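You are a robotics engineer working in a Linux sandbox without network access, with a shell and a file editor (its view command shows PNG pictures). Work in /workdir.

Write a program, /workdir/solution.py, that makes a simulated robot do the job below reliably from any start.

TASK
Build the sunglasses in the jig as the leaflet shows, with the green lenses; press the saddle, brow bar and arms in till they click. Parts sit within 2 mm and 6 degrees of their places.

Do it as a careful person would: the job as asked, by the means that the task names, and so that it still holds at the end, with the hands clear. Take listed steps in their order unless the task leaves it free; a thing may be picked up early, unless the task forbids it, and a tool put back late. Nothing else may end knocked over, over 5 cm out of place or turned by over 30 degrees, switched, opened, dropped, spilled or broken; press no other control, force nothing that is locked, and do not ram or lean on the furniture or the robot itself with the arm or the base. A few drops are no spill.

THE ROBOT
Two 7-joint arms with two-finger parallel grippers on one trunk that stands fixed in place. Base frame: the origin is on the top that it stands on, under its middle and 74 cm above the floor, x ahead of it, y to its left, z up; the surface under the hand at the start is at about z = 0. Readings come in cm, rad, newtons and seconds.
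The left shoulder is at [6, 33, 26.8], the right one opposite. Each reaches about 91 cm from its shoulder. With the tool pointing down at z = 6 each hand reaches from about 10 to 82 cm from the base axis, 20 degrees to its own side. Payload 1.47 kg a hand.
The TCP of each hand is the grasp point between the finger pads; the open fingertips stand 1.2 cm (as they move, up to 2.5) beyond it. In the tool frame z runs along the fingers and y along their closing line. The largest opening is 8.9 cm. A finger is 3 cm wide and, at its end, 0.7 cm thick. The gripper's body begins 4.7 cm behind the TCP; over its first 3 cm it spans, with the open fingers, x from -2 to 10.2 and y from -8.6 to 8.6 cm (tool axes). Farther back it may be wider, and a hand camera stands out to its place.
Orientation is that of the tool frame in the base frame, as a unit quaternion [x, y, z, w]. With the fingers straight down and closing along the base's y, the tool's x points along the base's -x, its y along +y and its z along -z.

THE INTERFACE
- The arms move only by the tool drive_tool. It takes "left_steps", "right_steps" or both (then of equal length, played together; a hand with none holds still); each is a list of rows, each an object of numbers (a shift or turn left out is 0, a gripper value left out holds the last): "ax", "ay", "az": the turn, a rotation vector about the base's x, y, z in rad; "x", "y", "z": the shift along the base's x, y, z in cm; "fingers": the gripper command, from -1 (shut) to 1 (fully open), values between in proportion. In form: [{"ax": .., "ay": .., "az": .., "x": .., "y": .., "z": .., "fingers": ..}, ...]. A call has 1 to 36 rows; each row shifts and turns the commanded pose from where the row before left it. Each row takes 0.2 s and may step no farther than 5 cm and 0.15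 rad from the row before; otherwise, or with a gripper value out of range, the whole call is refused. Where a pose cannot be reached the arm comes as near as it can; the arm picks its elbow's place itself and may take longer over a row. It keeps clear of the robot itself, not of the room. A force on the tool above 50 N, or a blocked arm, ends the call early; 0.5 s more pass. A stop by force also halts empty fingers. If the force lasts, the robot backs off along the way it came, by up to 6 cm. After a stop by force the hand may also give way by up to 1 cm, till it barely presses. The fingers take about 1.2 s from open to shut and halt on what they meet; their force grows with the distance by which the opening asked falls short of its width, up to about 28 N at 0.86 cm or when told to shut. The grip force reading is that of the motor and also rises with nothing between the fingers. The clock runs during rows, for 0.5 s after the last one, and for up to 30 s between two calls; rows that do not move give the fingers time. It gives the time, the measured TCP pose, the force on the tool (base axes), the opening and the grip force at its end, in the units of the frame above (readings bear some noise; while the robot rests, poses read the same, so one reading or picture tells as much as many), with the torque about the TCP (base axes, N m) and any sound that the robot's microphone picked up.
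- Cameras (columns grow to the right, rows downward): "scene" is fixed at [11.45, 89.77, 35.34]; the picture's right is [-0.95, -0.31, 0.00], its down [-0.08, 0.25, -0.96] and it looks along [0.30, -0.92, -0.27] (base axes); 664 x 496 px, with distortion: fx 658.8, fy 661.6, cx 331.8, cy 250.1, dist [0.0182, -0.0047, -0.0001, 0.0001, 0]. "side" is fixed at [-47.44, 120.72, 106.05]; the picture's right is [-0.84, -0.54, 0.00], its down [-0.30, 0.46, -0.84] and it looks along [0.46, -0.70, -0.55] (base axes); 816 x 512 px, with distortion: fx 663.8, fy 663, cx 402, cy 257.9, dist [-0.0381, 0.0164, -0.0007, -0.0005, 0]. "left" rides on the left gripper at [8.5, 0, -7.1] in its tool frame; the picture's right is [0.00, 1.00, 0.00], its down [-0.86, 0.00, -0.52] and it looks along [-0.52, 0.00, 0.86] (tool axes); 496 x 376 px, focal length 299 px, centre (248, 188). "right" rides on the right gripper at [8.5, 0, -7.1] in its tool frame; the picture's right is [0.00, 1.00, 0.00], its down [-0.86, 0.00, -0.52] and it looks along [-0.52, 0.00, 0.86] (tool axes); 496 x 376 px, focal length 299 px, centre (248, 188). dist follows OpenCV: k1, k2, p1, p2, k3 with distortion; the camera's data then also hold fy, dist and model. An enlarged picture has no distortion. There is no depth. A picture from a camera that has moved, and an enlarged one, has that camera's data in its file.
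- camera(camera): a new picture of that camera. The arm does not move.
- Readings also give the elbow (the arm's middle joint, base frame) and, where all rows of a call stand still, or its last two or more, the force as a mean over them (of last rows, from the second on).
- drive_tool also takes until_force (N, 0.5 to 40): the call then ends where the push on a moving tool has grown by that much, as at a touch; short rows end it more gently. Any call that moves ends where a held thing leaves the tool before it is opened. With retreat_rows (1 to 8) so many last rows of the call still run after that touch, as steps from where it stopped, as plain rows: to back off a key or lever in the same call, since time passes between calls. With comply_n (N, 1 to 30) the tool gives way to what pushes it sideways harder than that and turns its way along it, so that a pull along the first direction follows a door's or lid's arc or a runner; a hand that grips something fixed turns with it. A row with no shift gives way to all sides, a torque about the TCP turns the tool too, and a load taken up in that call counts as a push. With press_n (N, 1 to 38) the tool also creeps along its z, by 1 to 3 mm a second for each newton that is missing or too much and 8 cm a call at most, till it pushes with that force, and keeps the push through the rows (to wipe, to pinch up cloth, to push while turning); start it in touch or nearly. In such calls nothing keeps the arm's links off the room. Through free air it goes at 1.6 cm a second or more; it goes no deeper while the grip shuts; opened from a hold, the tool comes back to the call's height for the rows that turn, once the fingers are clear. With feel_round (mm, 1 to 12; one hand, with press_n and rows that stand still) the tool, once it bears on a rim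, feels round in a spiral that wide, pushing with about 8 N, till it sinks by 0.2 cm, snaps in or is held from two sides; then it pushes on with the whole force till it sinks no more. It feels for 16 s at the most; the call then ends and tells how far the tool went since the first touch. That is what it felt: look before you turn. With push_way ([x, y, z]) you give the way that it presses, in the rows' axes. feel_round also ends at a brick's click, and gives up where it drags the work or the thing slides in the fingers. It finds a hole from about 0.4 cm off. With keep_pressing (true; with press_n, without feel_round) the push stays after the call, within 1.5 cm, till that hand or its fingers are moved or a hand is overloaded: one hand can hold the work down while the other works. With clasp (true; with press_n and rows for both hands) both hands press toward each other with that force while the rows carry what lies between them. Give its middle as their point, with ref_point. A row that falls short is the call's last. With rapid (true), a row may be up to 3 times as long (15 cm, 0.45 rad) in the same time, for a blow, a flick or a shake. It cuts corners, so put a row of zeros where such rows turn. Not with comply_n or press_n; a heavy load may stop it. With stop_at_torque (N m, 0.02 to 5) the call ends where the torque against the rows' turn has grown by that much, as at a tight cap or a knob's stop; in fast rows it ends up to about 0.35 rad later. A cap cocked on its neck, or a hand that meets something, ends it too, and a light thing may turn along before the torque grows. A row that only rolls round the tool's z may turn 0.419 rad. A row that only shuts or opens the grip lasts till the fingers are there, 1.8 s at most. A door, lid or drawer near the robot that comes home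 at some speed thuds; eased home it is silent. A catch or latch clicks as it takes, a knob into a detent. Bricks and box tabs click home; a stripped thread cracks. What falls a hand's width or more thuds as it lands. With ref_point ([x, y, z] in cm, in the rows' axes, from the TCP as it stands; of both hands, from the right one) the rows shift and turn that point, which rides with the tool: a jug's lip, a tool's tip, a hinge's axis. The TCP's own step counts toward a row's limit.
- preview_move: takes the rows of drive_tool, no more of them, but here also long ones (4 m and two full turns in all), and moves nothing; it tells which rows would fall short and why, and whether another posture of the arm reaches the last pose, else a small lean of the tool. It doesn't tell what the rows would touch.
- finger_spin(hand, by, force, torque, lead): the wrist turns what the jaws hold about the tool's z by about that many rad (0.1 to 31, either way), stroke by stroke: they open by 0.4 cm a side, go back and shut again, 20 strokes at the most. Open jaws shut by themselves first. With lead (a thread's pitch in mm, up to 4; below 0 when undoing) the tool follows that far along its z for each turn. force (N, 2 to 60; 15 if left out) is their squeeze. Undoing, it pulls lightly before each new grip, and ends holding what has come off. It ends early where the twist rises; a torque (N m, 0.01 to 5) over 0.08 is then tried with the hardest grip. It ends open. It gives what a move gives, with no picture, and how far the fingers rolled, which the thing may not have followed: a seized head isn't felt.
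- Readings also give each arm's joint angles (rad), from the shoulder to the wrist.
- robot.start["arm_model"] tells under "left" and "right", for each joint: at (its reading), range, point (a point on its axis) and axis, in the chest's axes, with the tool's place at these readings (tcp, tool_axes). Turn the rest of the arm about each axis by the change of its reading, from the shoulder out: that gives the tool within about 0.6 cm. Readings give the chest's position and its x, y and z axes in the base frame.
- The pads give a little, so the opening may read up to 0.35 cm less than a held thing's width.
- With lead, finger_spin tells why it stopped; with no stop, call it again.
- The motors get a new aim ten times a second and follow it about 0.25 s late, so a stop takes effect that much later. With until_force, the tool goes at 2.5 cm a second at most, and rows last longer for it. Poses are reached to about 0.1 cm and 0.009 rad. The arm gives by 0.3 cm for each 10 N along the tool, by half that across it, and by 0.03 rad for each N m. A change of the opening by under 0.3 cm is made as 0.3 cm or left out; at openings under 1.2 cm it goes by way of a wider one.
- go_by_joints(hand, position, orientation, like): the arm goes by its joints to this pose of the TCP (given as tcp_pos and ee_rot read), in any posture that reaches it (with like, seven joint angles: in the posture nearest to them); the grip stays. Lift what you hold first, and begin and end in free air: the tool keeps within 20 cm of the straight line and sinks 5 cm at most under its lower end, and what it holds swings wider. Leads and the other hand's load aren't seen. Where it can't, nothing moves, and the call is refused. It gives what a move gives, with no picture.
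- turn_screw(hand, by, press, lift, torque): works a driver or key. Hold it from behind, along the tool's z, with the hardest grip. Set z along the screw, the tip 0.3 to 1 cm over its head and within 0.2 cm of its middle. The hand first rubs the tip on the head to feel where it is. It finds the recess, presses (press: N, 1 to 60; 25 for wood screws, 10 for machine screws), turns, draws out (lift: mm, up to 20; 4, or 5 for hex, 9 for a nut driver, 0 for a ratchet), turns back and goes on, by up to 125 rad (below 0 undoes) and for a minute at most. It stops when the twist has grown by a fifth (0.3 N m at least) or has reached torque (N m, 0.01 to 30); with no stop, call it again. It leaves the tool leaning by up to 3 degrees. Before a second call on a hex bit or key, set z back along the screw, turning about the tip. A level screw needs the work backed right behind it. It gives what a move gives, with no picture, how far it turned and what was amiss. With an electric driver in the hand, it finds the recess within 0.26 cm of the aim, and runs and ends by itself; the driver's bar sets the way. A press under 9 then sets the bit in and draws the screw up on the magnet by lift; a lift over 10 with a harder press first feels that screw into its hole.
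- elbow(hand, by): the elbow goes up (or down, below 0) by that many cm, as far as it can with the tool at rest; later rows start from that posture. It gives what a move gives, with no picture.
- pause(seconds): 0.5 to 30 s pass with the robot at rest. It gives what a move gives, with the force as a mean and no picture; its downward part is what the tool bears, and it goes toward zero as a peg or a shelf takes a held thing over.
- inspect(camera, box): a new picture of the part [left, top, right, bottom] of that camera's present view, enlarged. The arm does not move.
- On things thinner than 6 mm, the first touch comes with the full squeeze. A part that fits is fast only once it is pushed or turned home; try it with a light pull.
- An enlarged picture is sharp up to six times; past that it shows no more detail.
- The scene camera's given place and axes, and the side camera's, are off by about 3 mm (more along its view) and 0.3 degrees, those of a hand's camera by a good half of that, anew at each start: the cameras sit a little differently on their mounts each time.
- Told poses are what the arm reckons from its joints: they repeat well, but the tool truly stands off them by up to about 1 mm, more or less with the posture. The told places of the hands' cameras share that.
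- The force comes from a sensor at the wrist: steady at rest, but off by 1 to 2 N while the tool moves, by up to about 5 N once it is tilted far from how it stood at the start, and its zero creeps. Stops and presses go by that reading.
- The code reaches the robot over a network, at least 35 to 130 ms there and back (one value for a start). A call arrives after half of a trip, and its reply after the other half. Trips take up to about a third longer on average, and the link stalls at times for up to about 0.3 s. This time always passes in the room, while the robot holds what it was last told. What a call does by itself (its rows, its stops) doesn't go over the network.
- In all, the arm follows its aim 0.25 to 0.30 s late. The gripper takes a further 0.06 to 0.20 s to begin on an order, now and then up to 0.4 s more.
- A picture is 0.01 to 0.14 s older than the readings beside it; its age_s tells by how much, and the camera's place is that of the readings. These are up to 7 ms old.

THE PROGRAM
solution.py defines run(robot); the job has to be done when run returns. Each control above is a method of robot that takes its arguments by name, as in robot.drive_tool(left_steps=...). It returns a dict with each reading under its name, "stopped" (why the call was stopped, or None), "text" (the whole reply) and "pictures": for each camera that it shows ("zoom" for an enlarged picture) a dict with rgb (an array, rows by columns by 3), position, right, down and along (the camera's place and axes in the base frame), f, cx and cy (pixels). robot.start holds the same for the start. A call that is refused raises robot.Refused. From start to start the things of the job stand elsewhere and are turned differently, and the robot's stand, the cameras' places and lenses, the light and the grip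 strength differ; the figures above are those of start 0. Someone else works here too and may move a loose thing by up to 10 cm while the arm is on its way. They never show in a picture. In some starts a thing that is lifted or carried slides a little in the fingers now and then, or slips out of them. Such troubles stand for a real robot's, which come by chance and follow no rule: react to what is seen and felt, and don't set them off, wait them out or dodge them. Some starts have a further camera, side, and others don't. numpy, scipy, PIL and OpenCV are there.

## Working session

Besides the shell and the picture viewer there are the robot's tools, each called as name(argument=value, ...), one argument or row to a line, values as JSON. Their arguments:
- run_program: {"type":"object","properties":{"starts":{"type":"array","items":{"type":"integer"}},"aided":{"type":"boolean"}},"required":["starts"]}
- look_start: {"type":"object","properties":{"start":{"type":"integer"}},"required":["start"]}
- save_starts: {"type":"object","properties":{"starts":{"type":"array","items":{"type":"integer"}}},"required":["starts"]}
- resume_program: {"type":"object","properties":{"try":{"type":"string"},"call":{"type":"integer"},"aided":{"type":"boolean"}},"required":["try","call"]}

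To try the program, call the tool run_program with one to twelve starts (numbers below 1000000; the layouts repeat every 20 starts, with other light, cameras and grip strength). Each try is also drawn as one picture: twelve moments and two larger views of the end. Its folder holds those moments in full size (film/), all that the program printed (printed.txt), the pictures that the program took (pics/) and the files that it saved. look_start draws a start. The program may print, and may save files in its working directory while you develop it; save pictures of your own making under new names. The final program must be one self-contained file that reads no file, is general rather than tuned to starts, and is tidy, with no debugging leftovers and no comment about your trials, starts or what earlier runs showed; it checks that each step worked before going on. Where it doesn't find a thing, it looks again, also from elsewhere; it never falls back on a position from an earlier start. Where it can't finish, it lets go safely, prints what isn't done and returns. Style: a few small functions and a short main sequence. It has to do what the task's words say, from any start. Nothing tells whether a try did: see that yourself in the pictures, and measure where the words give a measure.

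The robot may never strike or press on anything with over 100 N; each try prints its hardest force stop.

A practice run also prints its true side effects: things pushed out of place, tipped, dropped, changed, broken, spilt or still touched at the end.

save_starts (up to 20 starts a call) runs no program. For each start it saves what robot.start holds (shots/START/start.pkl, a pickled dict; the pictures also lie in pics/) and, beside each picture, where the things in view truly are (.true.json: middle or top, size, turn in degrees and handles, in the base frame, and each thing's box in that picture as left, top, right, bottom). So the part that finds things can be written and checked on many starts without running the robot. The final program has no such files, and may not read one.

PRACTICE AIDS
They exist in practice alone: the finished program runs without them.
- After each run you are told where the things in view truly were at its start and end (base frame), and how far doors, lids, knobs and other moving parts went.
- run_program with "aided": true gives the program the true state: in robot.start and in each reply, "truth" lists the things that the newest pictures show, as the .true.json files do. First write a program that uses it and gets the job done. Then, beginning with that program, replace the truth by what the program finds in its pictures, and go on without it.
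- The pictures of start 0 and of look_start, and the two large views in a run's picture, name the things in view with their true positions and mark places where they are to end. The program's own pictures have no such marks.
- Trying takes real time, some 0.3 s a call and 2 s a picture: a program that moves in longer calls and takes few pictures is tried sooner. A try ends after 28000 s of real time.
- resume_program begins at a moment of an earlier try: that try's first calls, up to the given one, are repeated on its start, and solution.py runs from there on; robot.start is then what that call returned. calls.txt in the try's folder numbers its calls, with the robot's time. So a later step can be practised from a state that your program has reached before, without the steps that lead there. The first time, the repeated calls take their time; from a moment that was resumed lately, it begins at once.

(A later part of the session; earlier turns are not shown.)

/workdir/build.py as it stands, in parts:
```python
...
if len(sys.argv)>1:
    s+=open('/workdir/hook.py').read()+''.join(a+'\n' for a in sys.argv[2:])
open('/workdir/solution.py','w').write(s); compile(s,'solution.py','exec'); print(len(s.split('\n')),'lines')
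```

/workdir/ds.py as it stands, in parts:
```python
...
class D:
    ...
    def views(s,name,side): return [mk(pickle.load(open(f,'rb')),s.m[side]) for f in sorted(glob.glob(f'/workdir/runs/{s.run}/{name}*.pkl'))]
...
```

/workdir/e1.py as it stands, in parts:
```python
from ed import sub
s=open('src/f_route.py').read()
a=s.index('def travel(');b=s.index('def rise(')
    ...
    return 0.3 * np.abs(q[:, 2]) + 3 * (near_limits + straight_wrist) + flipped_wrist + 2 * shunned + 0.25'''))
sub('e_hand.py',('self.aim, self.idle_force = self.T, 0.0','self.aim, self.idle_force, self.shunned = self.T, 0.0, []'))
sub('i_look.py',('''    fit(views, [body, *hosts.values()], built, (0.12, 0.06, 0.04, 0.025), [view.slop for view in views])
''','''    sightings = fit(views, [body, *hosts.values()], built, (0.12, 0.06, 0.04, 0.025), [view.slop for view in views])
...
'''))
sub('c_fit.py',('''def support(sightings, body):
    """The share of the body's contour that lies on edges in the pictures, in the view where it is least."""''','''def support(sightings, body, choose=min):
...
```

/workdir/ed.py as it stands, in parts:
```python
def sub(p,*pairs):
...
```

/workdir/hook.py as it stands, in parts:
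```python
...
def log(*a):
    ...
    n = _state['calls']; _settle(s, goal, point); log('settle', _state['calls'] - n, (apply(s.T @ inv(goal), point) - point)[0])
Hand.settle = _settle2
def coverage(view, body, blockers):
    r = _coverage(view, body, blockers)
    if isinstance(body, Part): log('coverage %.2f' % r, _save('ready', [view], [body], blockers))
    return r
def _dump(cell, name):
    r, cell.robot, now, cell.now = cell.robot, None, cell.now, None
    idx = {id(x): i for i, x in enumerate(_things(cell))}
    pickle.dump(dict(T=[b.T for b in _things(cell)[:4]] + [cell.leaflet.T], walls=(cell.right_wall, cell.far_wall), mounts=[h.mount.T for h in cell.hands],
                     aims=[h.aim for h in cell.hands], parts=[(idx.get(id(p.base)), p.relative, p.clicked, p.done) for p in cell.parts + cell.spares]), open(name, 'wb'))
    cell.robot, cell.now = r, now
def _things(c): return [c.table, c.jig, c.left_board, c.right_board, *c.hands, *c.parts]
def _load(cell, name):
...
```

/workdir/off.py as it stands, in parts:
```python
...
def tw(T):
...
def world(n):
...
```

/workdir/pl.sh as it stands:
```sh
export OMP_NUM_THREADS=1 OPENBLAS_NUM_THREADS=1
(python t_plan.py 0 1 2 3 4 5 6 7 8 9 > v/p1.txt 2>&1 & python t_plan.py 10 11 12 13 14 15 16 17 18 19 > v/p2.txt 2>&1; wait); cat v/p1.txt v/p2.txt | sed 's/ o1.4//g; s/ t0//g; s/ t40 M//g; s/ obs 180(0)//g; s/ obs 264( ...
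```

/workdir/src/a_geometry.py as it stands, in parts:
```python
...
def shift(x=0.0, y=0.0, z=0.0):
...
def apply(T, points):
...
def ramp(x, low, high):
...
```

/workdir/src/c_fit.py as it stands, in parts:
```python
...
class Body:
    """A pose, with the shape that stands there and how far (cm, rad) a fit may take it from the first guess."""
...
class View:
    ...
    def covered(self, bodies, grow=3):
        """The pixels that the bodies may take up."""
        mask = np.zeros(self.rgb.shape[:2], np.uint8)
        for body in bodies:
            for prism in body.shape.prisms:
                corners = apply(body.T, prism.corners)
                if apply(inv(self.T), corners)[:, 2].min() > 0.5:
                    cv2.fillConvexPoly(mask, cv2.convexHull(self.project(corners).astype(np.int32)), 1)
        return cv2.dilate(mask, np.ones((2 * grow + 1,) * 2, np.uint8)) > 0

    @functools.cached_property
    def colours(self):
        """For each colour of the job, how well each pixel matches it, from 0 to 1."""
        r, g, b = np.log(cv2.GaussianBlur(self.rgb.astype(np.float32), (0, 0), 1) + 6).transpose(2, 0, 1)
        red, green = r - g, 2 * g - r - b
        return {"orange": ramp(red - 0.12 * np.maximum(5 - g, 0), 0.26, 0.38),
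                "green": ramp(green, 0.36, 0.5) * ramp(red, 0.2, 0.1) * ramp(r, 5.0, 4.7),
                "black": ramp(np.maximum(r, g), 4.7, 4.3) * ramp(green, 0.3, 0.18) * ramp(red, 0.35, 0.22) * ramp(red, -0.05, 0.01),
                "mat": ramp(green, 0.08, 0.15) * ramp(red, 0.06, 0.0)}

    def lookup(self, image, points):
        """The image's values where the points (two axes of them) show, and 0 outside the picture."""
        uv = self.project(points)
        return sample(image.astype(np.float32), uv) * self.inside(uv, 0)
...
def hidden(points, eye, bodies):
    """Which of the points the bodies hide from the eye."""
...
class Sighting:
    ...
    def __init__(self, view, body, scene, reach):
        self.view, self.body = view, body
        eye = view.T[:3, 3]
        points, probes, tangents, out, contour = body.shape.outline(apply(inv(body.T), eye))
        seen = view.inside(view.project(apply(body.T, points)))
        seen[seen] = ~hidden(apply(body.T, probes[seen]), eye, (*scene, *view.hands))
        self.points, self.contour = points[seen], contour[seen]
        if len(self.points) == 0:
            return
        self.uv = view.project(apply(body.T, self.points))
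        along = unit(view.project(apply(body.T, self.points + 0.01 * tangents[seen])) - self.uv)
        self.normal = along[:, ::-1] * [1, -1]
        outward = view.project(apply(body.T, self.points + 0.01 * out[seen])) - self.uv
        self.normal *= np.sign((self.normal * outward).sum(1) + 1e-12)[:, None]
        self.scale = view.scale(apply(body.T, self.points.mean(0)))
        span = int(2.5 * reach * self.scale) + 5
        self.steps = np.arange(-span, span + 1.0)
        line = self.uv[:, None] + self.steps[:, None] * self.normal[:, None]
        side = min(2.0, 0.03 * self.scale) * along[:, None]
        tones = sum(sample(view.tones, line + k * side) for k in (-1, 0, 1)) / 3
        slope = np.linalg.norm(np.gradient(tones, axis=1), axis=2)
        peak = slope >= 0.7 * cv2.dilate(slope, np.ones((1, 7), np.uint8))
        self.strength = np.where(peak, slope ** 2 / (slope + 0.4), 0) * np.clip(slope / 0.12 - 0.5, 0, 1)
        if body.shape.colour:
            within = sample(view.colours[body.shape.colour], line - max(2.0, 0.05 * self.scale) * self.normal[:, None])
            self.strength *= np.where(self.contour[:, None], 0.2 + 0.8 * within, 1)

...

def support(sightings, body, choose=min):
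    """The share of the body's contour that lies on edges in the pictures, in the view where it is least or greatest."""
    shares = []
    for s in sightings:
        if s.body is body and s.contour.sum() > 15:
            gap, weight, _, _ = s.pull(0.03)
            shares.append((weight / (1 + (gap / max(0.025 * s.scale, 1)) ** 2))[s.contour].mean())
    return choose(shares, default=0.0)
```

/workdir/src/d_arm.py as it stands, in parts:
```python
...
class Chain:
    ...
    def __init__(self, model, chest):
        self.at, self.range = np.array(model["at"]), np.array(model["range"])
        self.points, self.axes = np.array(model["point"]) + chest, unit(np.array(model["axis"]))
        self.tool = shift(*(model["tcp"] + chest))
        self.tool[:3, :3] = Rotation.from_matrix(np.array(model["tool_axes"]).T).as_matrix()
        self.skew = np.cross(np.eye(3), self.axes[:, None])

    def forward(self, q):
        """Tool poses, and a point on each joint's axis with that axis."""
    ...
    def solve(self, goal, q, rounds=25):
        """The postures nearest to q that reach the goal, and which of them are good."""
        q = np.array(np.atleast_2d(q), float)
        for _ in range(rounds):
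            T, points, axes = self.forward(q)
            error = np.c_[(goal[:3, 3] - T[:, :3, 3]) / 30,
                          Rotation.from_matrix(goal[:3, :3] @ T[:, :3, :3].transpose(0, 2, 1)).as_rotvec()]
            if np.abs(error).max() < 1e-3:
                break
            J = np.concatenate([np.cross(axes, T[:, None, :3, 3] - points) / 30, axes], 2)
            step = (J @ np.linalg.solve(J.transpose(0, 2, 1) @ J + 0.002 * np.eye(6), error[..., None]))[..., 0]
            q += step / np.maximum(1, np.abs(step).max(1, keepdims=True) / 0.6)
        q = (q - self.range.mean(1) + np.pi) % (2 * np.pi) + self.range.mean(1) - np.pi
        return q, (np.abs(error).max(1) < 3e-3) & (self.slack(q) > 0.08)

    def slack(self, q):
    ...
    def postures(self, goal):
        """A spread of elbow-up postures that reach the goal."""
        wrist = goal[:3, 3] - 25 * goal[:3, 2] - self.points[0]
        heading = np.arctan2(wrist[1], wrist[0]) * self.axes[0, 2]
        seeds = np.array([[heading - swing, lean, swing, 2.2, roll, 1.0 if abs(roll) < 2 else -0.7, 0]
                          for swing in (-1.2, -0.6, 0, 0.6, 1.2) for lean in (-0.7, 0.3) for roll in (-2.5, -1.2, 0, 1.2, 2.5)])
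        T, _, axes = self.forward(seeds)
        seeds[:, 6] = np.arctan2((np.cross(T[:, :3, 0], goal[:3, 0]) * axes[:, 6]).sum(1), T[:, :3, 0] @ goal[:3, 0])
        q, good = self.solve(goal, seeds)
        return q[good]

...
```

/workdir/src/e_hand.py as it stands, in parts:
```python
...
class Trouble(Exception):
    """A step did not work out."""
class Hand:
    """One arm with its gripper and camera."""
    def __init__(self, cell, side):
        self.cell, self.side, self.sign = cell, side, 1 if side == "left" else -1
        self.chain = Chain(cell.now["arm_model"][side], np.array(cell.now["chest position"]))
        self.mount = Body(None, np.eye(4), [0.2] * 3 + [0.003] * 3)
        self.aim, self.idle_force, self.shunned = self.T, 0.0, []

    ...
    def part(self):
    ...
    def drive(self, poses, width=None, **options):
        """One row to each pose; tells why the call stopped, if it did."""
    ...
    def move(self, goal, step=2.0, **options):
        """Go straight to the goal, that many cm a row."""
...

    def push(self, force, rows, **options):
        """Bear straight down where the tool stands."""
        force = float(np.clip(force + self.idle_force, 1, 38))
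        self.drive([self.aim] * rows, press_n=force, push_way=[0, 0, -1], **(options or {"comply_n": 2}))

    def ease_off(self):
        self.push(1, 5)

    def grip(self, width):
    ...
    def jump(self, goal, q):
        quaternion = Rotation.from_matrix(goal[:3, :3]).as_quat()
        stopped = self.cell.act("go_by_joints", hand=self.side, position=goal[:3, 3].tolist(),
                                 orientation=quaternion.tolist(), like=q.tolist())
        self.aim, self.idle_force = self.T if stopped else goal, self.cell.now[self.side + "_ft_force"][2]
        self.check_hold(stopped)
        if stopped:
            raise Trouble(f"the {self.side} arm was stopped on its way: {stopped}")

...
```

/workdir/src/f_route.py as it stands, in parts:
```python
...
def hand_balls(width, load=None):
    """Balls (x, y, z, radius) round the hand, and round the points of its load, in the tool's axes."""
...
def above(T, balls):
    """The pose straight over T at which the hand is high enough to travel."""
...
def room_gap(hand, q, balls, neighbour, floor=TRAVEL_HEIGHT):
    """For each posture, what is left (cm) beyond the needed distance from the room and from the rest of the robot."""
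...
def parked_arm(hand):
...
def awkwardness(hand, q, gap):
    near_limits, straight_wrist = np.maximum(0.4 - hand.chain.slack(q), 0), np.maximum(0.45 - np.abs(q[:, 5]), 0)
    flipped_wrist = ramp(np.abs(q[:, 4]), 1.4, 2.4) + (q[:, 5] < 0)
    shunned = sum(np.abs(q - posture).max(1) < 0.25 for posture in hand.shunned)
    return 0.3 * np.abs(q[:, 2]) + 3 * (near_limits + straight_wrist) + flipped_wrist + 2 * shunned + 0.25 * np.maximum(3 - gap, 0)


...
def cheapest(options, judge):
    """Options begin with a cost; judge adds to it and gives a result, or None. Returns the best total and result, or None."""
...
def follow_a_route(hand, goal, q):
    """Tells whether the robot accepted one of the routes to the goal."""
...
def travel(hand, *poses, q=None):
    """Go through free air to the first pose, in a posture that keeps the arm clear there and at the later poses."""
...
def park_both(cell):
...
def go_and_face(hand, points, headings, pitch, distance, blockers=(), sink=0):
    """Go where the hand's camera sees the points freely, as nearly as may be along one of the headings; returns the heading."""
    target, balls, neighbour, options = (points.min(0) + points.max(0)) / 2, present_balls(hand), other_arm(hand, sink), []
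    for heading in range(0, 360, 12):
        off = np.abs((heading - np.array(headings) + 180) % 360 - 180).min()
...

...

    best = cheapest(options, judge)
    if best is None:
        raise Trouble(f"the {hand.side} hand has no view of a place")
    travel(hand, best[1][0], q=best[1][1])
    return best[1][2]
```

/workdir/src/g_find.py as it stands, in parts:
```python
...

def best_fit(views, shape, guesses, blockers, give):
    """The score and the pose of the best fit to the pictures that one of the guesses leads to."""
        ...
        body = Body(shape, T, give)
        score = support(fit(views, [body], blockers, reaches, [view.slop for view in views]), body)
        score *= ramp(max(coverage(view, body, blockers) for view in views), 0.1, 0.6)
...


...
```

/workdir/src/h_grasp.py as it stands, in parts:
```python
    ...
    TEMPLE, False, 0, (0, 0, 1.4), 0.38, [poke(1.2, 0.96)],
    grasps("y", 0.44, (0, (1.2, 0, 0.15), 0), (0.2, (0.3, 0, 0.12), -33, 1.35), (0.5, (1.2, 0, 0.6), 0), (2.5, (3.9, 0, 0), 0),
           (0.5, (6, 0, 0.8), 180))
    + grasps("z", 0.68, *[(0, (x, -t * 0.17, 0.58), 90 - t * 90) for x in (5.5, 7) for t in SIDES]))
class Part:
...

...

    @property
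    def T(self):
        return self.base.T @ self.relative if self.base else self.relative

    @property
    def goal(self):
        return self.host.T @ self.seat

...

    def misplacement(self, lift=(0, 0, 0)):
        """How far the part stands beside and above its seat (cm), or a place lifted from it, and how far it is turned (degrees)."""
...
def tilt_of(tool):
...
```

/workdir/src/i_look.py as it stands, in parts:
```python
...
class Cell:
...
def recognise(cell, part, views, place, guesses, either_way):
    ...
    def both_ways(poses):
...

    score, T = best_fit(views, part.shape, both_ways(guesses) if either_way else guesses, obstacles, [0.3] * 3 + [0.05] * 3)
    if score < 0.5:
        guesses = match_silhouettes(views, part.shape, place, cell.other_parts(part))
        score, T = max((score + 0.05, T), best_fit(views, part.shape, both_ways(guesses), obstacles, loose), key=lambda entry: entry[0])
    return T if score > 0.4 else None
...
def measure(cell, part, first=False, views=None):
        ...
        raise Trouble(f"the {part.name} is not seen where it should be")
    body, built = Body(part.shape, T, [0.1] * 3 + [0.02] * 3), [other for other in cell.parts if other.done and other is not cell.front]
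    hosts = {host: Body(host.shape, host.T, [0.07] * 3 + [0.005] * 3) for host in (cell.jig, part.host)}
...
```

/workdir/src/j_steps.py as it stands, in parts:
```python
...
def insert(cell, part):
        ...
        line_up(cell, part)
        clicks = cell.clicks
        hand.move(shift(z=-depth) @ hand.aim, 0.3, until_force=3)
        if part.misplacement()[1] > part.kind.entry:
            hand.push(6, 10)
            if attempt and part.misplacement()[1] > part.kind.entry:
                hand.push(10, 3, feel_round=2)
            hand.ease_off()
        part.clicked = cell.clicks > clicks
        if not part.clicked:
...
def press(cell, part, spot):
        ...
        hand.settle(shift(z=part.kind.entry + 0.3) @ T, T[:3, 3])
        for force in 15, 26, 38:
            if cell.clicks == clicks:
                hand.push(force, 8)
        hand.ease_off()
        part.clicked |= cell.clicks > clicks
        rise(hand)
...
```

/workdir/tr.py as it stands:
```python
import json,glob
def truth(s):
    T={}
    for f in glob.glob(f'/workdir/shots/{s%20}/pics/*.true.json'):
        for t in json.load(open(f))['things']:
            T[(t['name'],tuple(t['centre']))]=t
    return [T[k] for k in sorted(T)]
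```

View /workdir/v/a.png

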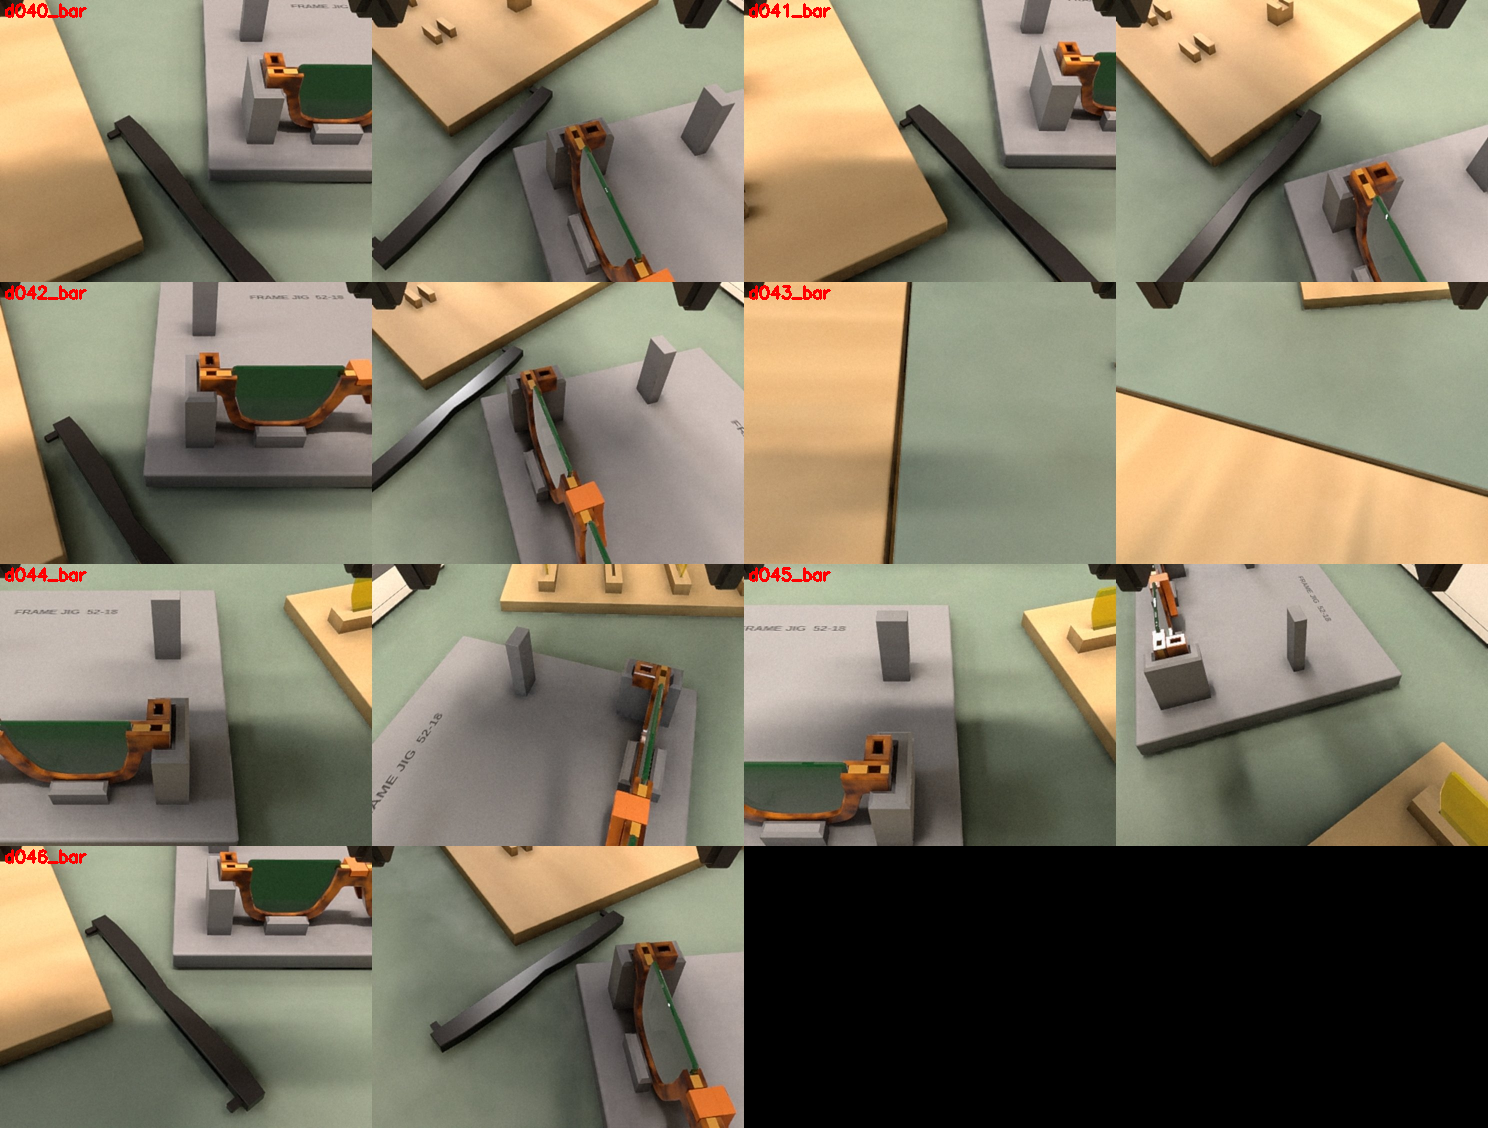

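```bash
cd /workdir && grep -h "held thing left" runs/036_start10[16]/printed.txt | cut -c1-220; python - <<'E'
from ed import sub
sub('d_arm.py',
('''        return q, (np.abs(error).max(1) < 3e-3) & (self.slack(q) > 0.08)
''','''        return q, (np.abs(error).max(1) < 3e-3) & (self.slack(q) > 0.08)
'''),
('''        seeds = np.array([[heading - swing, lean, swing, 2.2, roll, 1.0 if abs(roll) < 2 else -0.7, 0]
                          for swing in (-1.2, -0.6, 0, 0.6, 1.2) for lean in (-0.7, 0.3) for roll in (-2.5, -1.2, 0, 1.2, 2.5)])
''','''        seeds = np.array([[heading - swing, lean, swing, 2.2, roll, 1.0, 0]
                          for swing in (-1.2, -0.8, -0.4, 0, 0.4, 0.8, 1.2) for lean in (-0.7, 0.3) for roll in (-1.2, 0, 1.2)])
'''),
('''        self.skew = np.cross(np.eye(3), self.axes[:, None])
''','''        self.skew = np.cross(np.eye(3), self.axes[:, None])
        self.range[5, 0] = 0.0  # the wrist never flips over
'''))
sub('e_hand.py',
("self.aim, self.idle_force, self.shunned = self.T, 0.0, []","self.aim, self.shunned = self.T, []"),
('''    @property
    def other(self):''','''    @property
    def force(self):
        return np.array(self.cell.now[self.side + "_ft_force"])

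    @property
    def other(self):'''),
('''    def push(self, force, rows, **options):
        """Bear straight down where the tool stands."""
        force = float(np.clip(force + self.idle_force, 1, 38))
        self.drive([self.aim] * rows, press_n=force, push_way=[0, 0, -1], **(options or {"comply_n": 2}))

    def ease_off(self):
        self.push(1, 5)
''','''    def push(self, force, depth, idle):
        """Bear straight down, giving way sideways, till a click, that force beyond the idle one, or that depth; then ease off."""
        clicks, floor = self.cell.clicks, self.T[2, 3] - depth
        for _ in range(20):
            felt = self.force - idle
            if self.cell.clicks > clicks or felt[2] > force or self.T[2, 3] < floor:
                break
            if self.drive([shift(*0.025 * (felt - [0, 0, min(felt[2] + 7, force + 3)])) @ self.aim]):
                break
        self.drive([self.T])

    def feel_for_hole(self, idle):
        self.drive([self.aim] * 3, press_n=float(10 + idle[2]), push_way=[0, 0, -1], feel_round=2)
        self.drive([self.T])
'''),
('''        self.aim, self.idle_force = self.T if stopped else goal, self.cell.now[self.side + "_ft_force"][2]
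''','''        self.aim = self.T if stopped else goal
'''))
sub('f_route.py',
('''    near_limits, straight_wrist = np.maximum(0.4 - hand.chain.slack(q), 0), np.maximum(0.45 - np.abs(q[:, 5]), 0)
    flipped_wrist = ramp(np.abs(q[:, 4]), 1.4, 2.4) + (q[:, 5] < 0)
''','''    near_limits, twisted_wrist = np.maximum(0.45 - hand.chain.slack(q), 0), ramp(np.abs(q[:, 4]), 1.4, 2.4)
'''),
("3 * (near_limits + straight_wrist) + flipped_wrist","3 * near_limits + twisted_wrist"))
sub('j_steps.py',
('''        clicks = cell.clicks
        hand.move(shift(z=-depth) @ hand.aim, 0.3, until_force=3)
        if part.misplacement()[1] > part.kind.entry:
            hand.push(6, 10)
            if attempt and part.misplacement()[1] > part.kind.entry:
                hand.push(10, 3, feel_round=2)
            hand.ease_off()
''','''        clicks, idle = cell.clicks, hand.force
        hand.move(shift(z=-depth) @ hand.aim, 0.3, until_force=3)
        if part.misplacement()[1] > part.kind.entry:
            hand.push(5, part.misplacement()[1], idle)
        if attempt and part.misplacement()[1] > part.kind.entry:
            hand.feel_for_hole(idle)
'''),
('''        for force in 15, 26, 38:
            if cell.clicks == clicks:
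                hand.push(force, 8)
        hand.ease_off()
''','''        hand.push(38, part.kind.entry + 0.9, hand.force)
'''))
sub('h_grasp.py',
('''    def misplacement(self''','''    @property
    def leeway(self):
        """How far (cm, rad) the part may be off, in its own axes. Between the pads it can only slide and swing."""
        across = np.abs(self.relative[1, :3])
        return np.r_[0.3 - 0.2 * across, 0.008 + 0.07 * across] if self.held else np.array([0.3] * 3 + [0.05] * 3)

    def misplacement(self'''))
sub('i_look.py',
("obstacles, [0.3] * 3 + [0.05] * 3)","obstacles, part.leeway)"),
("Body(part.shape, T, [0.1] * 3 + [0.02] * 3), [other","Body(part.shape, T, part.leeway / 2), [other"))
E
cat ed.py; bash pl.sh
```

```text
  288/ 299 #199   >> drive_tool {'press_n': 1.0} stopped in row 4 (right hand): the held thing left the tool; cp is now the measured one [29.52  0.54  8.37] [-2.4 -0.8  3.1]
  333/ 368 #209   >> drive_tool {'press_n': 1.9} stopped in row 4 (left hand): the held thing left the tool; cp is now the measured one [29.94 10.85  7.82] [-0.6 -0.1  4.2]
  478/ 493 #293  >> drive_tool {} stopped in row 2 (right hand): the held thing left the tool; cp is now the measured one [ 25.94 -23.29   9.28] [0.  0.3 0.3]
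def sub(p,*pairs):
    p='/workdir/src/'+p if '/' not in p else p
    s=open(p).read()
    for a,b in pairs:
        assert s.count(a)>=1,(p,a)
        s=s.replace(a,b)
    open(p,'w').write(s)
0 front: l g1 j7 3s | lens: r g6 t20 j10 | lens: r g0 j10 | saddle: l g1 t17 obs 96(90)  j17 | bar: l g1  j14 | arm: r g5  j11 | arm: r g4  j10
1 front: l g0 j7 | lens: r g0 j9 | lens: r g0 j10 | saddle: l g0 t17 obs 96(90)  j17 | bar: l g0  j14 | arm: r g6  j12 | arm: r g6  j11
2 front: l g1 j6 | lens: r g6 t20 j10 | lens: r g1 j10 | saddle: l g1 t17 obs 96(90)  j19 | bar: l g1  j14 | arm: r g6  j12 | arm: r g6  j10
3 front: l g0 t1 j5 | lens: r g0 j10 | lens: l g1 j9 3s | saddle: l g5 t42 obs 84(90)  j17 | bar: l g0  j11 | arm: r g5  j11 | arm: r g5 HO none (ay that suits its seat [22.  1.]) l g0 obs 96(90)  j15 5s
4 front: l g1 j7 3s | lens: r g6 t20 j10 | lens: r g1 j9 | saddle: l g0 t17 obs 96(90)  j19 | bar: l g1  j14 | arm: (to grip the temple arm [ 21. -39.]) (to grip the temple arm [ 21. -39.]) (to grip the temple arm [ 21. -39.]) !!!!!!there is no room to grip the temple arm j8 5s | arm: (to grip the temple arm [ 21. -33.]) (to grip the temple arm [ 21. -33.]) (to grip the temple arm [ 21. -33.]) !!!!!!there is no room to grip the temple arm j8 5s
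5 front: l g21 t25 obs 336(90) t28 M j7 4s | lens: r g6 t20 j8 | lens: r g1 j10 | saddle: l g1 t17 obs 96(90)  j20 | bar: l g1  j14 | arm: (to grip the temple arm [ 22. -33.]) (to grip the temple arm [ 22. -33.]) (to grip the temple arm [ 22. -33.]) !!!!!!there is no room to grip the temple arm j8 5s | arm: (to grip the temple arm [ 22. -27.]) (to grip the temple arm [ 22. -27.]) (to grip the temple arm [ 22. -27.]) !!!!!!there is no room to grip the temple arm j8 5s
6 front: l g1 t1 j5 | lens: r g0 j10 | lens: r g6 t20 j11 3s | saddle: l g9 t9 HO none (ay that suits its seat [24.  2.]) l g1 t9 obs 84(90)  j24 6s | bar: l g0  j11 | arm: r g5  j11 | arm: r g4 HO none (ay that suits its seat [21.  4.]) l g1 obs 96(90)  j15 5s
7 front: l g21 t25 (right arm found no way [25. -5.]) (right arm found no way [25. -5.]) obs 312(90) j11 15s | lens: r g6 t20 j8 | lens: r g1 j9 | saddle: l g1 t18 obs 96(90)  j20 | bar: l g1  j14 | arm: r g7  j12 | arm: r g6  j11
8 front: l g0 t1 j7 | lens: r g6 t20 j9 | lens: r g1 j10 | saddle: l g0 t14 obs 96(90)  j17 | bar: l g0  j14 | arm: r g6  j12 | arm: r g7  j11
9 front: l g7 t25 j7 3s | lens: l g1 j15 | lens: r g1 j10 | saddle: l g0 t17 obs 96(90)  j19 | bar: l g1  j14 | arm: (to grip the temple arm [ 22. -33.]) (to grip the temple arm [ 22. -33.]) (to grip the temple arm [ 22. -33.]) !!!!!!there is no room to grip the temple arm j8 5s | arm: (to grip the temple arm [ 22. -27.]) (to grip the temple arm [ 22. -27.]) (to grip the temple arm [ 22. -27.]) !!!!!!there is no room to grip the temple arm j8 5s
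10 front: l g1 j7 | lens: r g0 j10 | lens: r g0 j10 | saddle: l g0 t17 obs 96(90)  j17 | bar: l g1  j14 | arm: r g7  j12 | arm: r g6  j11
11 front: l g1 j7 | lens: r g1 j10 | lens: r g0 j10 | saddle: l g0 t18 obs 96(90)  j17 3s | bar: l g0  j14 | arm: r g7  j12 | arm: r g5  j10
12 front: l g38 t2 HO g0 M j11 16s | lens: r g6 t20 j10 | lens: r g0 j10 | saddle: l g1 t18 obs 96(90)  j16 3s | bar: l g1  j14 | arm: r g5  j11 | arm: r g5  j10
13 front: l g0 j7 | lens: r g6 t20 j9 | lens: r g0 j10 | saddle: l g1 t17 obs 96(90)  j16 | bar: l g1  j14 | arm: r g6  j12 | arm: r g7  j11
14 front: l g0 j7 3s | lens: r g0 j9 | lens: r g0 j10 | saddle: l g0 t17 obs 96(90)  j17 | bar: l g0  j14 | arm: r g5  j11 | arm: r g5  j10
15 front: l g0 j7 | lens: r g1 j10 | lens: r g0 j10 | saddle: l g16 HO g7 M  j19 4s | bar: l g0  j14 | arm: r g5  j11 | arm: r g5  j11
16 front: l g12 t25 j6 4s | lens: l g1 j13 | lens: r g1 j9 | saddle: l g29 t9 HO g1 M obs 60(90) t15 M  j17 9s | bar: l g1  j11 | arm: (to grip the temple arm [ 22. -35.]) (to grip the temple arm [ 22. -35.]) (to grip the temple arm [ 22. -35.]) !!!!!!there is no room to grip the temple arm j8 5s | arm: (to grip the temple arm [ 21. -29.]) (to grip the temple arm [ 21. -29.]) (to grip the temple arm [ 21. -29.]) !!!!!!there is no room to grip the temple arm j8 5s
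17 front: l g27 t30 obs 96(90) j6 | lens: r g6 t20 j8 | lens: r g0 j10 | saddle: l g0 t17 obs 96(90)  j17 | bar: l g0  j14 | arm: r g5  j11 | arm: r g4  j10
18 front: r g12 t25 j11 7s | lens: l g1 j12 | lens: r g1 obs 180(179) j9 | saddle: l g0 t17 obs 312(90) t15 M  j18 | bar: l g1  j11 | arm: (to grip the temple arm [ 22. -35.]) (to grip the temple arm [ 22. -35.]) (to grip the temple arm [ 22. -35.]) !!!!!!there is no room to grip the temple arm j8 5s | arm: (to grip the temple arm [ 21. -28.]) (to grip the temple arm [ 21. -28.]) (to grip the temple arm [ 21. -28.]) !!!!!!there is no room to grip the temple arm j8 5s
19 front: l g0 j7 | lens: r g1 j9 | lens: r g0 j10 | saddle: l g1 t13 obs 96(90)  j17 | bar: l g0  j14 | arm: r g5  j11 | arm: r g5  j10
```

```bash
cd /workdir && cat t_p.py | head -30 && cat > t_q.py <<'E'
from off import *
for n in (4,5,16):
    c=world(n); park_both(c); p=c.temples[0]
    print(n,p.T[:3,3],tw(p.T)[5],c.right_wall)
    for i,g in enumerate(p.kind.grasps):
        tool=p.T@g.T
        if tilt_of(tool)>52: continue
        for h in c.hands:
            b=hand_balls(g.width+1.4); ready=tool@shift(z=-2); A=above(ready,b)
            q=h.chain.postures(A)
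            if not len(q): print('  ',i,h.side,'no ik'); continue
            gap=room_gap(h,q,b,parked_arm(h.other)); k=gap.argmax()
            q2,ok=h.chain.solve(tool,q); g2=room_gap(h,q2,b,None,floor=-9)
            print('  ',i,h.side,tool[:2,3],'n',len(q),'gap %.1f'%gap[k],q[k],'later',ok[k],'%.1f'%g2[k])
E
python t_q.py
```

```text
from off import *
def why(c,p):
  obs=c.obstacles(p)
  for i,g in enumerate(p.kind.grasps):
    tool=p.T@g.T
    if tilt_of(tool)>56: continue
    for play in 1.4,.7:
        op=g.width+play; ready=tool@shift(z=-2); b=hand_balls(op)
        gap=min(clearance(T, w, obs) for T, w in ((tool, g.width), (tool, op), (ready, op), (shift(z=2) @ ready, op)))
        r=[choose_posture(h,[above(ready,b),ready,tool],b) for h in c.hands]; s=[seating_cost(h,p,inv(g.T),g.width) for h in c.hands]
        print(i,'t%.0f play %.1f gap %.2f head %.2f self %.2f'%(tilt_of(tool),play,gap,headroom(tool,g.width),clearance(tool,op,[p])),[x and round(x[0],2) for x in r],[x and round(x,2) for x in s])
if __name__=='__main__':
  c=world(3); print([h.joints for h in c.hands],[h.T[:3,3] for h in c.hands],c.right_wall)
  h=c.hands[1]; park(c.hands[0]); q=np.array([h.joints,parking(h)[1]]); print(q,room_gap(h,q,present_balls(h),other_arm(h)))
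  c=world(16); print(c.right_wall,c.temples[0].T[:3,3]); why(c,c.temples[0]); why(c,c.front)
  c=world(12); why(c,c.front)
  c=world(18); why(c,c.front)
4 [ 21.22 -39.     3.6 ] 0.0 -64.0
   0 left no ik
   0 right no ik
   1 left no ik
   1 right no ik
   2 left [ 21.35 -39.  ] n 37 gap -9.2 [ 1.36  1.34  0.89  0.5  -1.43  1.58 -1.38] later True -8.8
   2 right no ik
   3 left [ 21.35 -39.  ] n 37 gap -9.2 [ 1.36  1.34  0.89  0.5  -1.43  1.58  1.77] later True -8.9
   3 right no ik
   4 left no ik
   4 right no ik
   5 left no ik
   5 right no ik
   6 left no ik
   6 right [ 25.12 -39.  ] n 11 gap 2.1 [ 0.35 -1.15 -0.81  3.05 -0.78  1.22 -2.86] later False 2.0
   7 left no ik
   7 right [ 25.12 -39.  ] n 12 gap 2.9 [ 0.36 -1.16 -0.82  3.05 -0.79  1.22  0.29] later False 2.1
5 [ 22.41 -33.23   3.6 ] 3.999999999999988 -54.0
   0 left [ 23.6  -33.15] n 42 gap -2.2 [ 1.8   1.16 -1.08  1.    0.96  1.42 -2.12] later True -2.9
   0 right no ik
   1 left [ 23.6  -33.15] n 42 gap -2.2 [ 1.8   1.16 -1.08  1.    0.96  1.42  1.02] later True -2.9
   1 right no ik
   2 left [ 22.54 -33.22] n 39 gap -10.0 [-1.23 -0.99  2.47  1.2  -0.04  1.07 -1.56] later True -9.1
   2 right no ik
   3 left [ 22.54 -33.22] n 39 gap -10.0 [-1.23 -0.99  2.47  1.2  -0.04  1.07  1.59] later True -9.1
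   3 right no ik
   4 left [ 23.6  -33.15] n 42 gap -2.2 [ 1.8   1.16 -1.08  1.    0.96  1.42 -2.12] later True -2.8
   4 right no ik
   5 left [ 23.6  -33.15] n 42 gap -2.2 [ 1.8   1.16 -1.08  1.    0.96  1.42  1.02] later True -2.8
   5 right no ik
   6 left [ 26.3  -32.96] n 42 gap -3.1 [ 1.73  1.18 -1.07  0.95  0.96  1.43 -2.14] later True -1.6
   6 right [ 26.3  -32.96] n 17 gap -0.8 [-0.67 -1.14  0.82  3.04  0.79  1.21  2.48] later False -2.4
   7 left [ 26.3  -32.96] n 42 gap -3.1 [ 1.73  1.18 -1.07  0.95  0.96  1.43  1.  ] later True -1.6
   7 right [ 26.3  -32.96] n 17 gap -0.8 [-0.67 -1.14  0.82  3.04  0.79  1.21 -0.66] later False -2.4
16 [ 21.51 -35.43   3.6 ] 5.9999999999999885 -59.0
   0 left [ 22.71 -35.31] n 42 gap -3.0 [ 1.7   1.23 -1.05  0.79  0.97  1.48 -2.  ] later True -1.8
   0 right no ik
   1 left [ 22.71 -35.31] n 42 gap -3.0 [ 1.7   1.23 -1.05  0.79  0.97  1.48  1.14] later True -1.8
   1 right no ik
   2 left [ 21.64 -35.42] n 36 gap -8.5 [-1.31 -1.11  2.51  0.94 -0.02  1.21 -1.52] later True -8.3
   2 right no ik
   3 left [ 21.64 -35.42] n 36 gap -8.5 [-1.31 -1.1   2.51  0.94 -0.02  1.21  1.62] later True -8.3
   3 right no ik
   4 left [ 22.71 -35.31] n 42 gap -3.0 [ 1.7   1.23 -1.05  0.79  0.97  1.48 -2.  ] later True -1.7
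   4 right no ik
   5 left [ 22.71 -35.31] n 42 gap -3.0 [ 1.7   1.23 -1.05  0.79  0.97  1.48  1.14] later True -1.7
   5 right no ik
   6 left [ 25.39 -35.02] n 42 gap -3.9 [ 1.23  1.06  0.15  0.78 -0.14  1.31 -1.7 ] later True 1.1
   6 right [ 25.39 -35.02] n 10 gap -1.5 [-0.74 -1.18  0.8   3.06  0.77  1.24  2.35] later False -3.2
   7 left [ 25.39 -35.02] n 42 gap -3.9 [ 1.23  1.06  0.15  0.78 -0.14  1.31  1.45] later True 5.3
   7 right [ 25.39 -35.02] n 10 gap -1.5 [-0.74 -1.18  0.8   3.06  0.78  1.24 -0.79] later False -3.2
```

```bash
cd /workdir && python - <<'E'
from ed import sub
sub('h_grasp.py',
('''(0.5, (1.2, 0, 0.6), 0), (2.5, (3.9, 0, 0), 0),
           (0.5, (6, 0, 0.8), 180))''','''(0.9, (1.2, 0, 0.6), 0), (0.2, (2.75, 0, 0.3), 30),
           (0.5, (2.6, 0, 0.35), 45), (2.5, (3.9, 0, 0), 0), (0.5, (6, 0, 0.8), 180))'''))
E
bash pl.sh | sed 's/| lens: [lr] g[0-9]* \(t20 \)\?j[0-9]* //g'
```

```text
0 front: l g1 j7 3s | saddle: l g1 t17 obs 96(90)  j17 | bar: l g1  j14 | arm: r g7 t30 obs 276(90)  j12 | arm: r g7 t30  j11
1 front: l g0 j7 | saddle: l g0 t17 obs 96(90)  j17 | bar: l g0  j14 | arm: r g7 t30 obs 276(90)  j12 | arm: r g7 t30  j11
2 front: l g1 j6 | saddle: l g1 t17 obs 96(90)  j19 | bar: l g1  j14 | arm: r g7 t30  j12 | arm: r g7 t30  j11
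3 front: l g0 t1 j5 3s | saddle: l g5 t42 obs 84(90)  j17 | bar: l g0  j11 | arm: r g7 t30  j12 | arm: r g7 t30 obs 276(90)  j11
4 front: l g1 j7 3s | saddle: l g0 t17 obs 96(90)  j19 | bar: l g1  j14 | arm: r g7 t30  j14 | arm: r g7 t30  j11
5 front: l g21 t25 obs 336(90) t28 M j7 4s | saddle: l g1 t17 obs 96(90)  j20 | bar: l g1  j14 | arm: r g7 t30  j15 | arm: r g7 t30  j15
6 front: l g1 t1 j5 3s | saddle: l g9 t9 HO none (ay that suits its seat [24.  2.]) l g1 t9 obs 84(90)  j24 6s | bar: l g0  j11 | arm: r g7 t30  j12 | arm: r g7 t30 obs 276(90)  j11
7 front: l g21 t25 (right arm found no way [25. -5.]) (right arm found no way [25. -5.]) obs 312(90) j11 15s | saddle: l g1 t18 obs 96(90)  j20 | bar: l g1  j14 | arm: r g7 t30  j14 | arm: r g7 t30  j11
8 front: l g0 t1 j7 | saddle: l g0 t14 obs 96(90)  j17 | bar: l g0  j14 | arm: r g7 t30 obs 276(90)  j12 | arm: r g7 t30  j11
9 front: l g7 t25 j7 3s | saddle: l g0 t17 obs 96(90)  j19 | bar: l g1  j14 | arm: r g7 t30  j12 | arm: r g7 t30  j11
10 front: l g1 j7 | saddle: l g0 t17 obs 96(90)  j17 | bar: l g1  j14 | arm: r g7 t30 obs 276(90)  j12 | arm: r g7 t30  j11
11 front: l g1 j7 | saddle: l g0 t18 obs 96(90)  j17 3s | bar: l g0  j14 | arm: r g7 t30 obs 276(90)  j12 | arm: r g7 t30  j11
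12 front: l g38 t2 HO g0 M j11 16s | saddle: l g1 t18 obs 96(90)  j16 3s | bar: l g1  j14 | arm: r g7 t30 obs 276(90)  j12 | arm: r g7 t30  j11
13 front: l g0 j7 | saddle: l g1 t17 obs 96(90)  j16 | bar: l g1  j14 | arm: r g7 t30 obs 276(90)  j12 | arm: r g7 t30  j11
14 front: l g0 j7 3s | saddle: l g0 t17 obs 96(90)  j17 | bar: l g0  j14 | arm: r g7 t30 obs 276(90)  j12 | arm: r g7 t30  j11
15 front: l g0 j7 | saddle: l g16 HO g7 M  j19 4s | bar: l g0  j14 | arm: r g7 t30 obs 276(90)  j15 | arm: r g7 t30  j11
16 front: l g12 t25 j6 4s | saddle: l g29 t9 HO g1 M obs 60(90) t15 M  j17 9s | bar: l g1  j11 | arm: r g7 t30  j12 | arm: r g7 t30  j15
17 front: l g27 t30 obs 96(90) j6 | saddle: l g0 t17 obs 96(90)  j17 | bar: l g0  j14 | arm: r g7 t30 obs 276(90)  j12 | arm: r g7 t30  j11
18 front: r g12 t25 j11 7s | lens: r g1 obs 180(179) j9 | saddle: l g0 t17 obs 312(90) t15 M  j18 | bar: l g1  j11 | arm: r g7 t30  j12 | arm: r g7 t30  j15
19 front: l g0 j7 | saddle: l g1 t13 obs 96(90)  j17 | bar: l g0  j14 | arm: r g7 t30 obs 276(90)  j12 | arm: r g7 t30  j11
```

```bash
cd /workdir && python - <<'E'
from ed import sub
sub('c_fit.py',
('''        seen[seen] = ~hidden(apply(body.T, probes[seen]), eye, (*scene, *view.hands))
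''','''        if body.shape.colour == "black":
            seen &= view.lookup(view.fingers, apply(body.T, points)[None])[0] == 0
        seen[seen] = ~hidden(apply(body.T, probes[seen]), eye, (*scene, *view.hands))
'''),
('''    @functools.cached_property
    def colours(self):''','''    @functools.cached_property
    def fingers(self):
        return self.covered(self.hands, 1)

    @functools.cached_property
    def colours(self):'''),
('''def support(sightings, body, choose=min):
    """The share of the body's contour that lies on edges in the pictures, in the view where it is least or greatest."""
''','''def support(sightings, body, combine):
    """The share of the body's contour that lies on edges in the pictures, combined over the views."""
'''),
("    return choose(shares, default=0.0)","    return combine(shares) if shares else 0.0"))
sub('g_find.py',
("def best_fit(views, shape, guesses, blockers, give):","def best_fit(views, shape, guesses, blockers, give, combine):"),
("[view.slop for view in views]), body)","[view.slop for view in views]), body, combine)"))
sub('i_look.py',
("obstacles, part.leeway)","obstacles, part.leeway, np.mean)"),
("both_ways(guesses), obstacles, loose), key","both_ways(guesses), obstacles, loose, min), key"))
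sub('f_route.py',
('''    best = cheapest(options, judge)
    if best is None:
        raise Trouble(f"the {hand.side} hand has no view of a place")
    travel(hand, best[1][0], q=best[1][1])
    return best[1][2]''','''    while best := cheapest(options, judge):
        T, q, heading = best[1]
        if follow_a_route(hand, T, q):
            return heading
        options = [option for option in options if abs((option[2] - heading + 180) % 360 - 180) > 30]
    raise Trouble(f"the {hand.side} hand has no view of a place")'''))
E
python t_plan.py 7 | cut -c1-150; python - <<'E'
import re
s=open('/workdir/hook.py').read()
if '_push' not in s:
    s=s.replace("Hand.settle = _settle2\n","""Hand.settle = _settle2
_push = Hand.push
def _push2(s, force, depth, idle):
    T0, trail, drive = s.T, [], s.drive
    def d(*a, **k):
        r = drive(*a, **k); trail.append(s.force - idle); return r
    s.drive = d
    try: _push(s, force, depth, idle)
    finally: del s.drive
    t = np.array(trail); log('push', len(t), 'fz max %.1f last %.1f lat max %.1f' % (t[:, 2].max(), t[-1, 2], np.hypot(t[:, 0], t[:, 1]).max()), 'moved', s.T[:3, 3] - T0[:3, 3])
Hand.push = _push2
""")
    open('/workdir/hook.py','w').write(s)
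E
python build.py dev "$(cat three.txt)"
```

```text
7 front: l g21 o1.4 t25 obs 24(90) t40 M j6 7s | lens: r g6 o1.4 t20 obs 180(0) t40 M j9 2s | lens: r g1 o1.4 t0 obs 180(0) t40 M j9 1s | saddle: l g1
1709 lines
```

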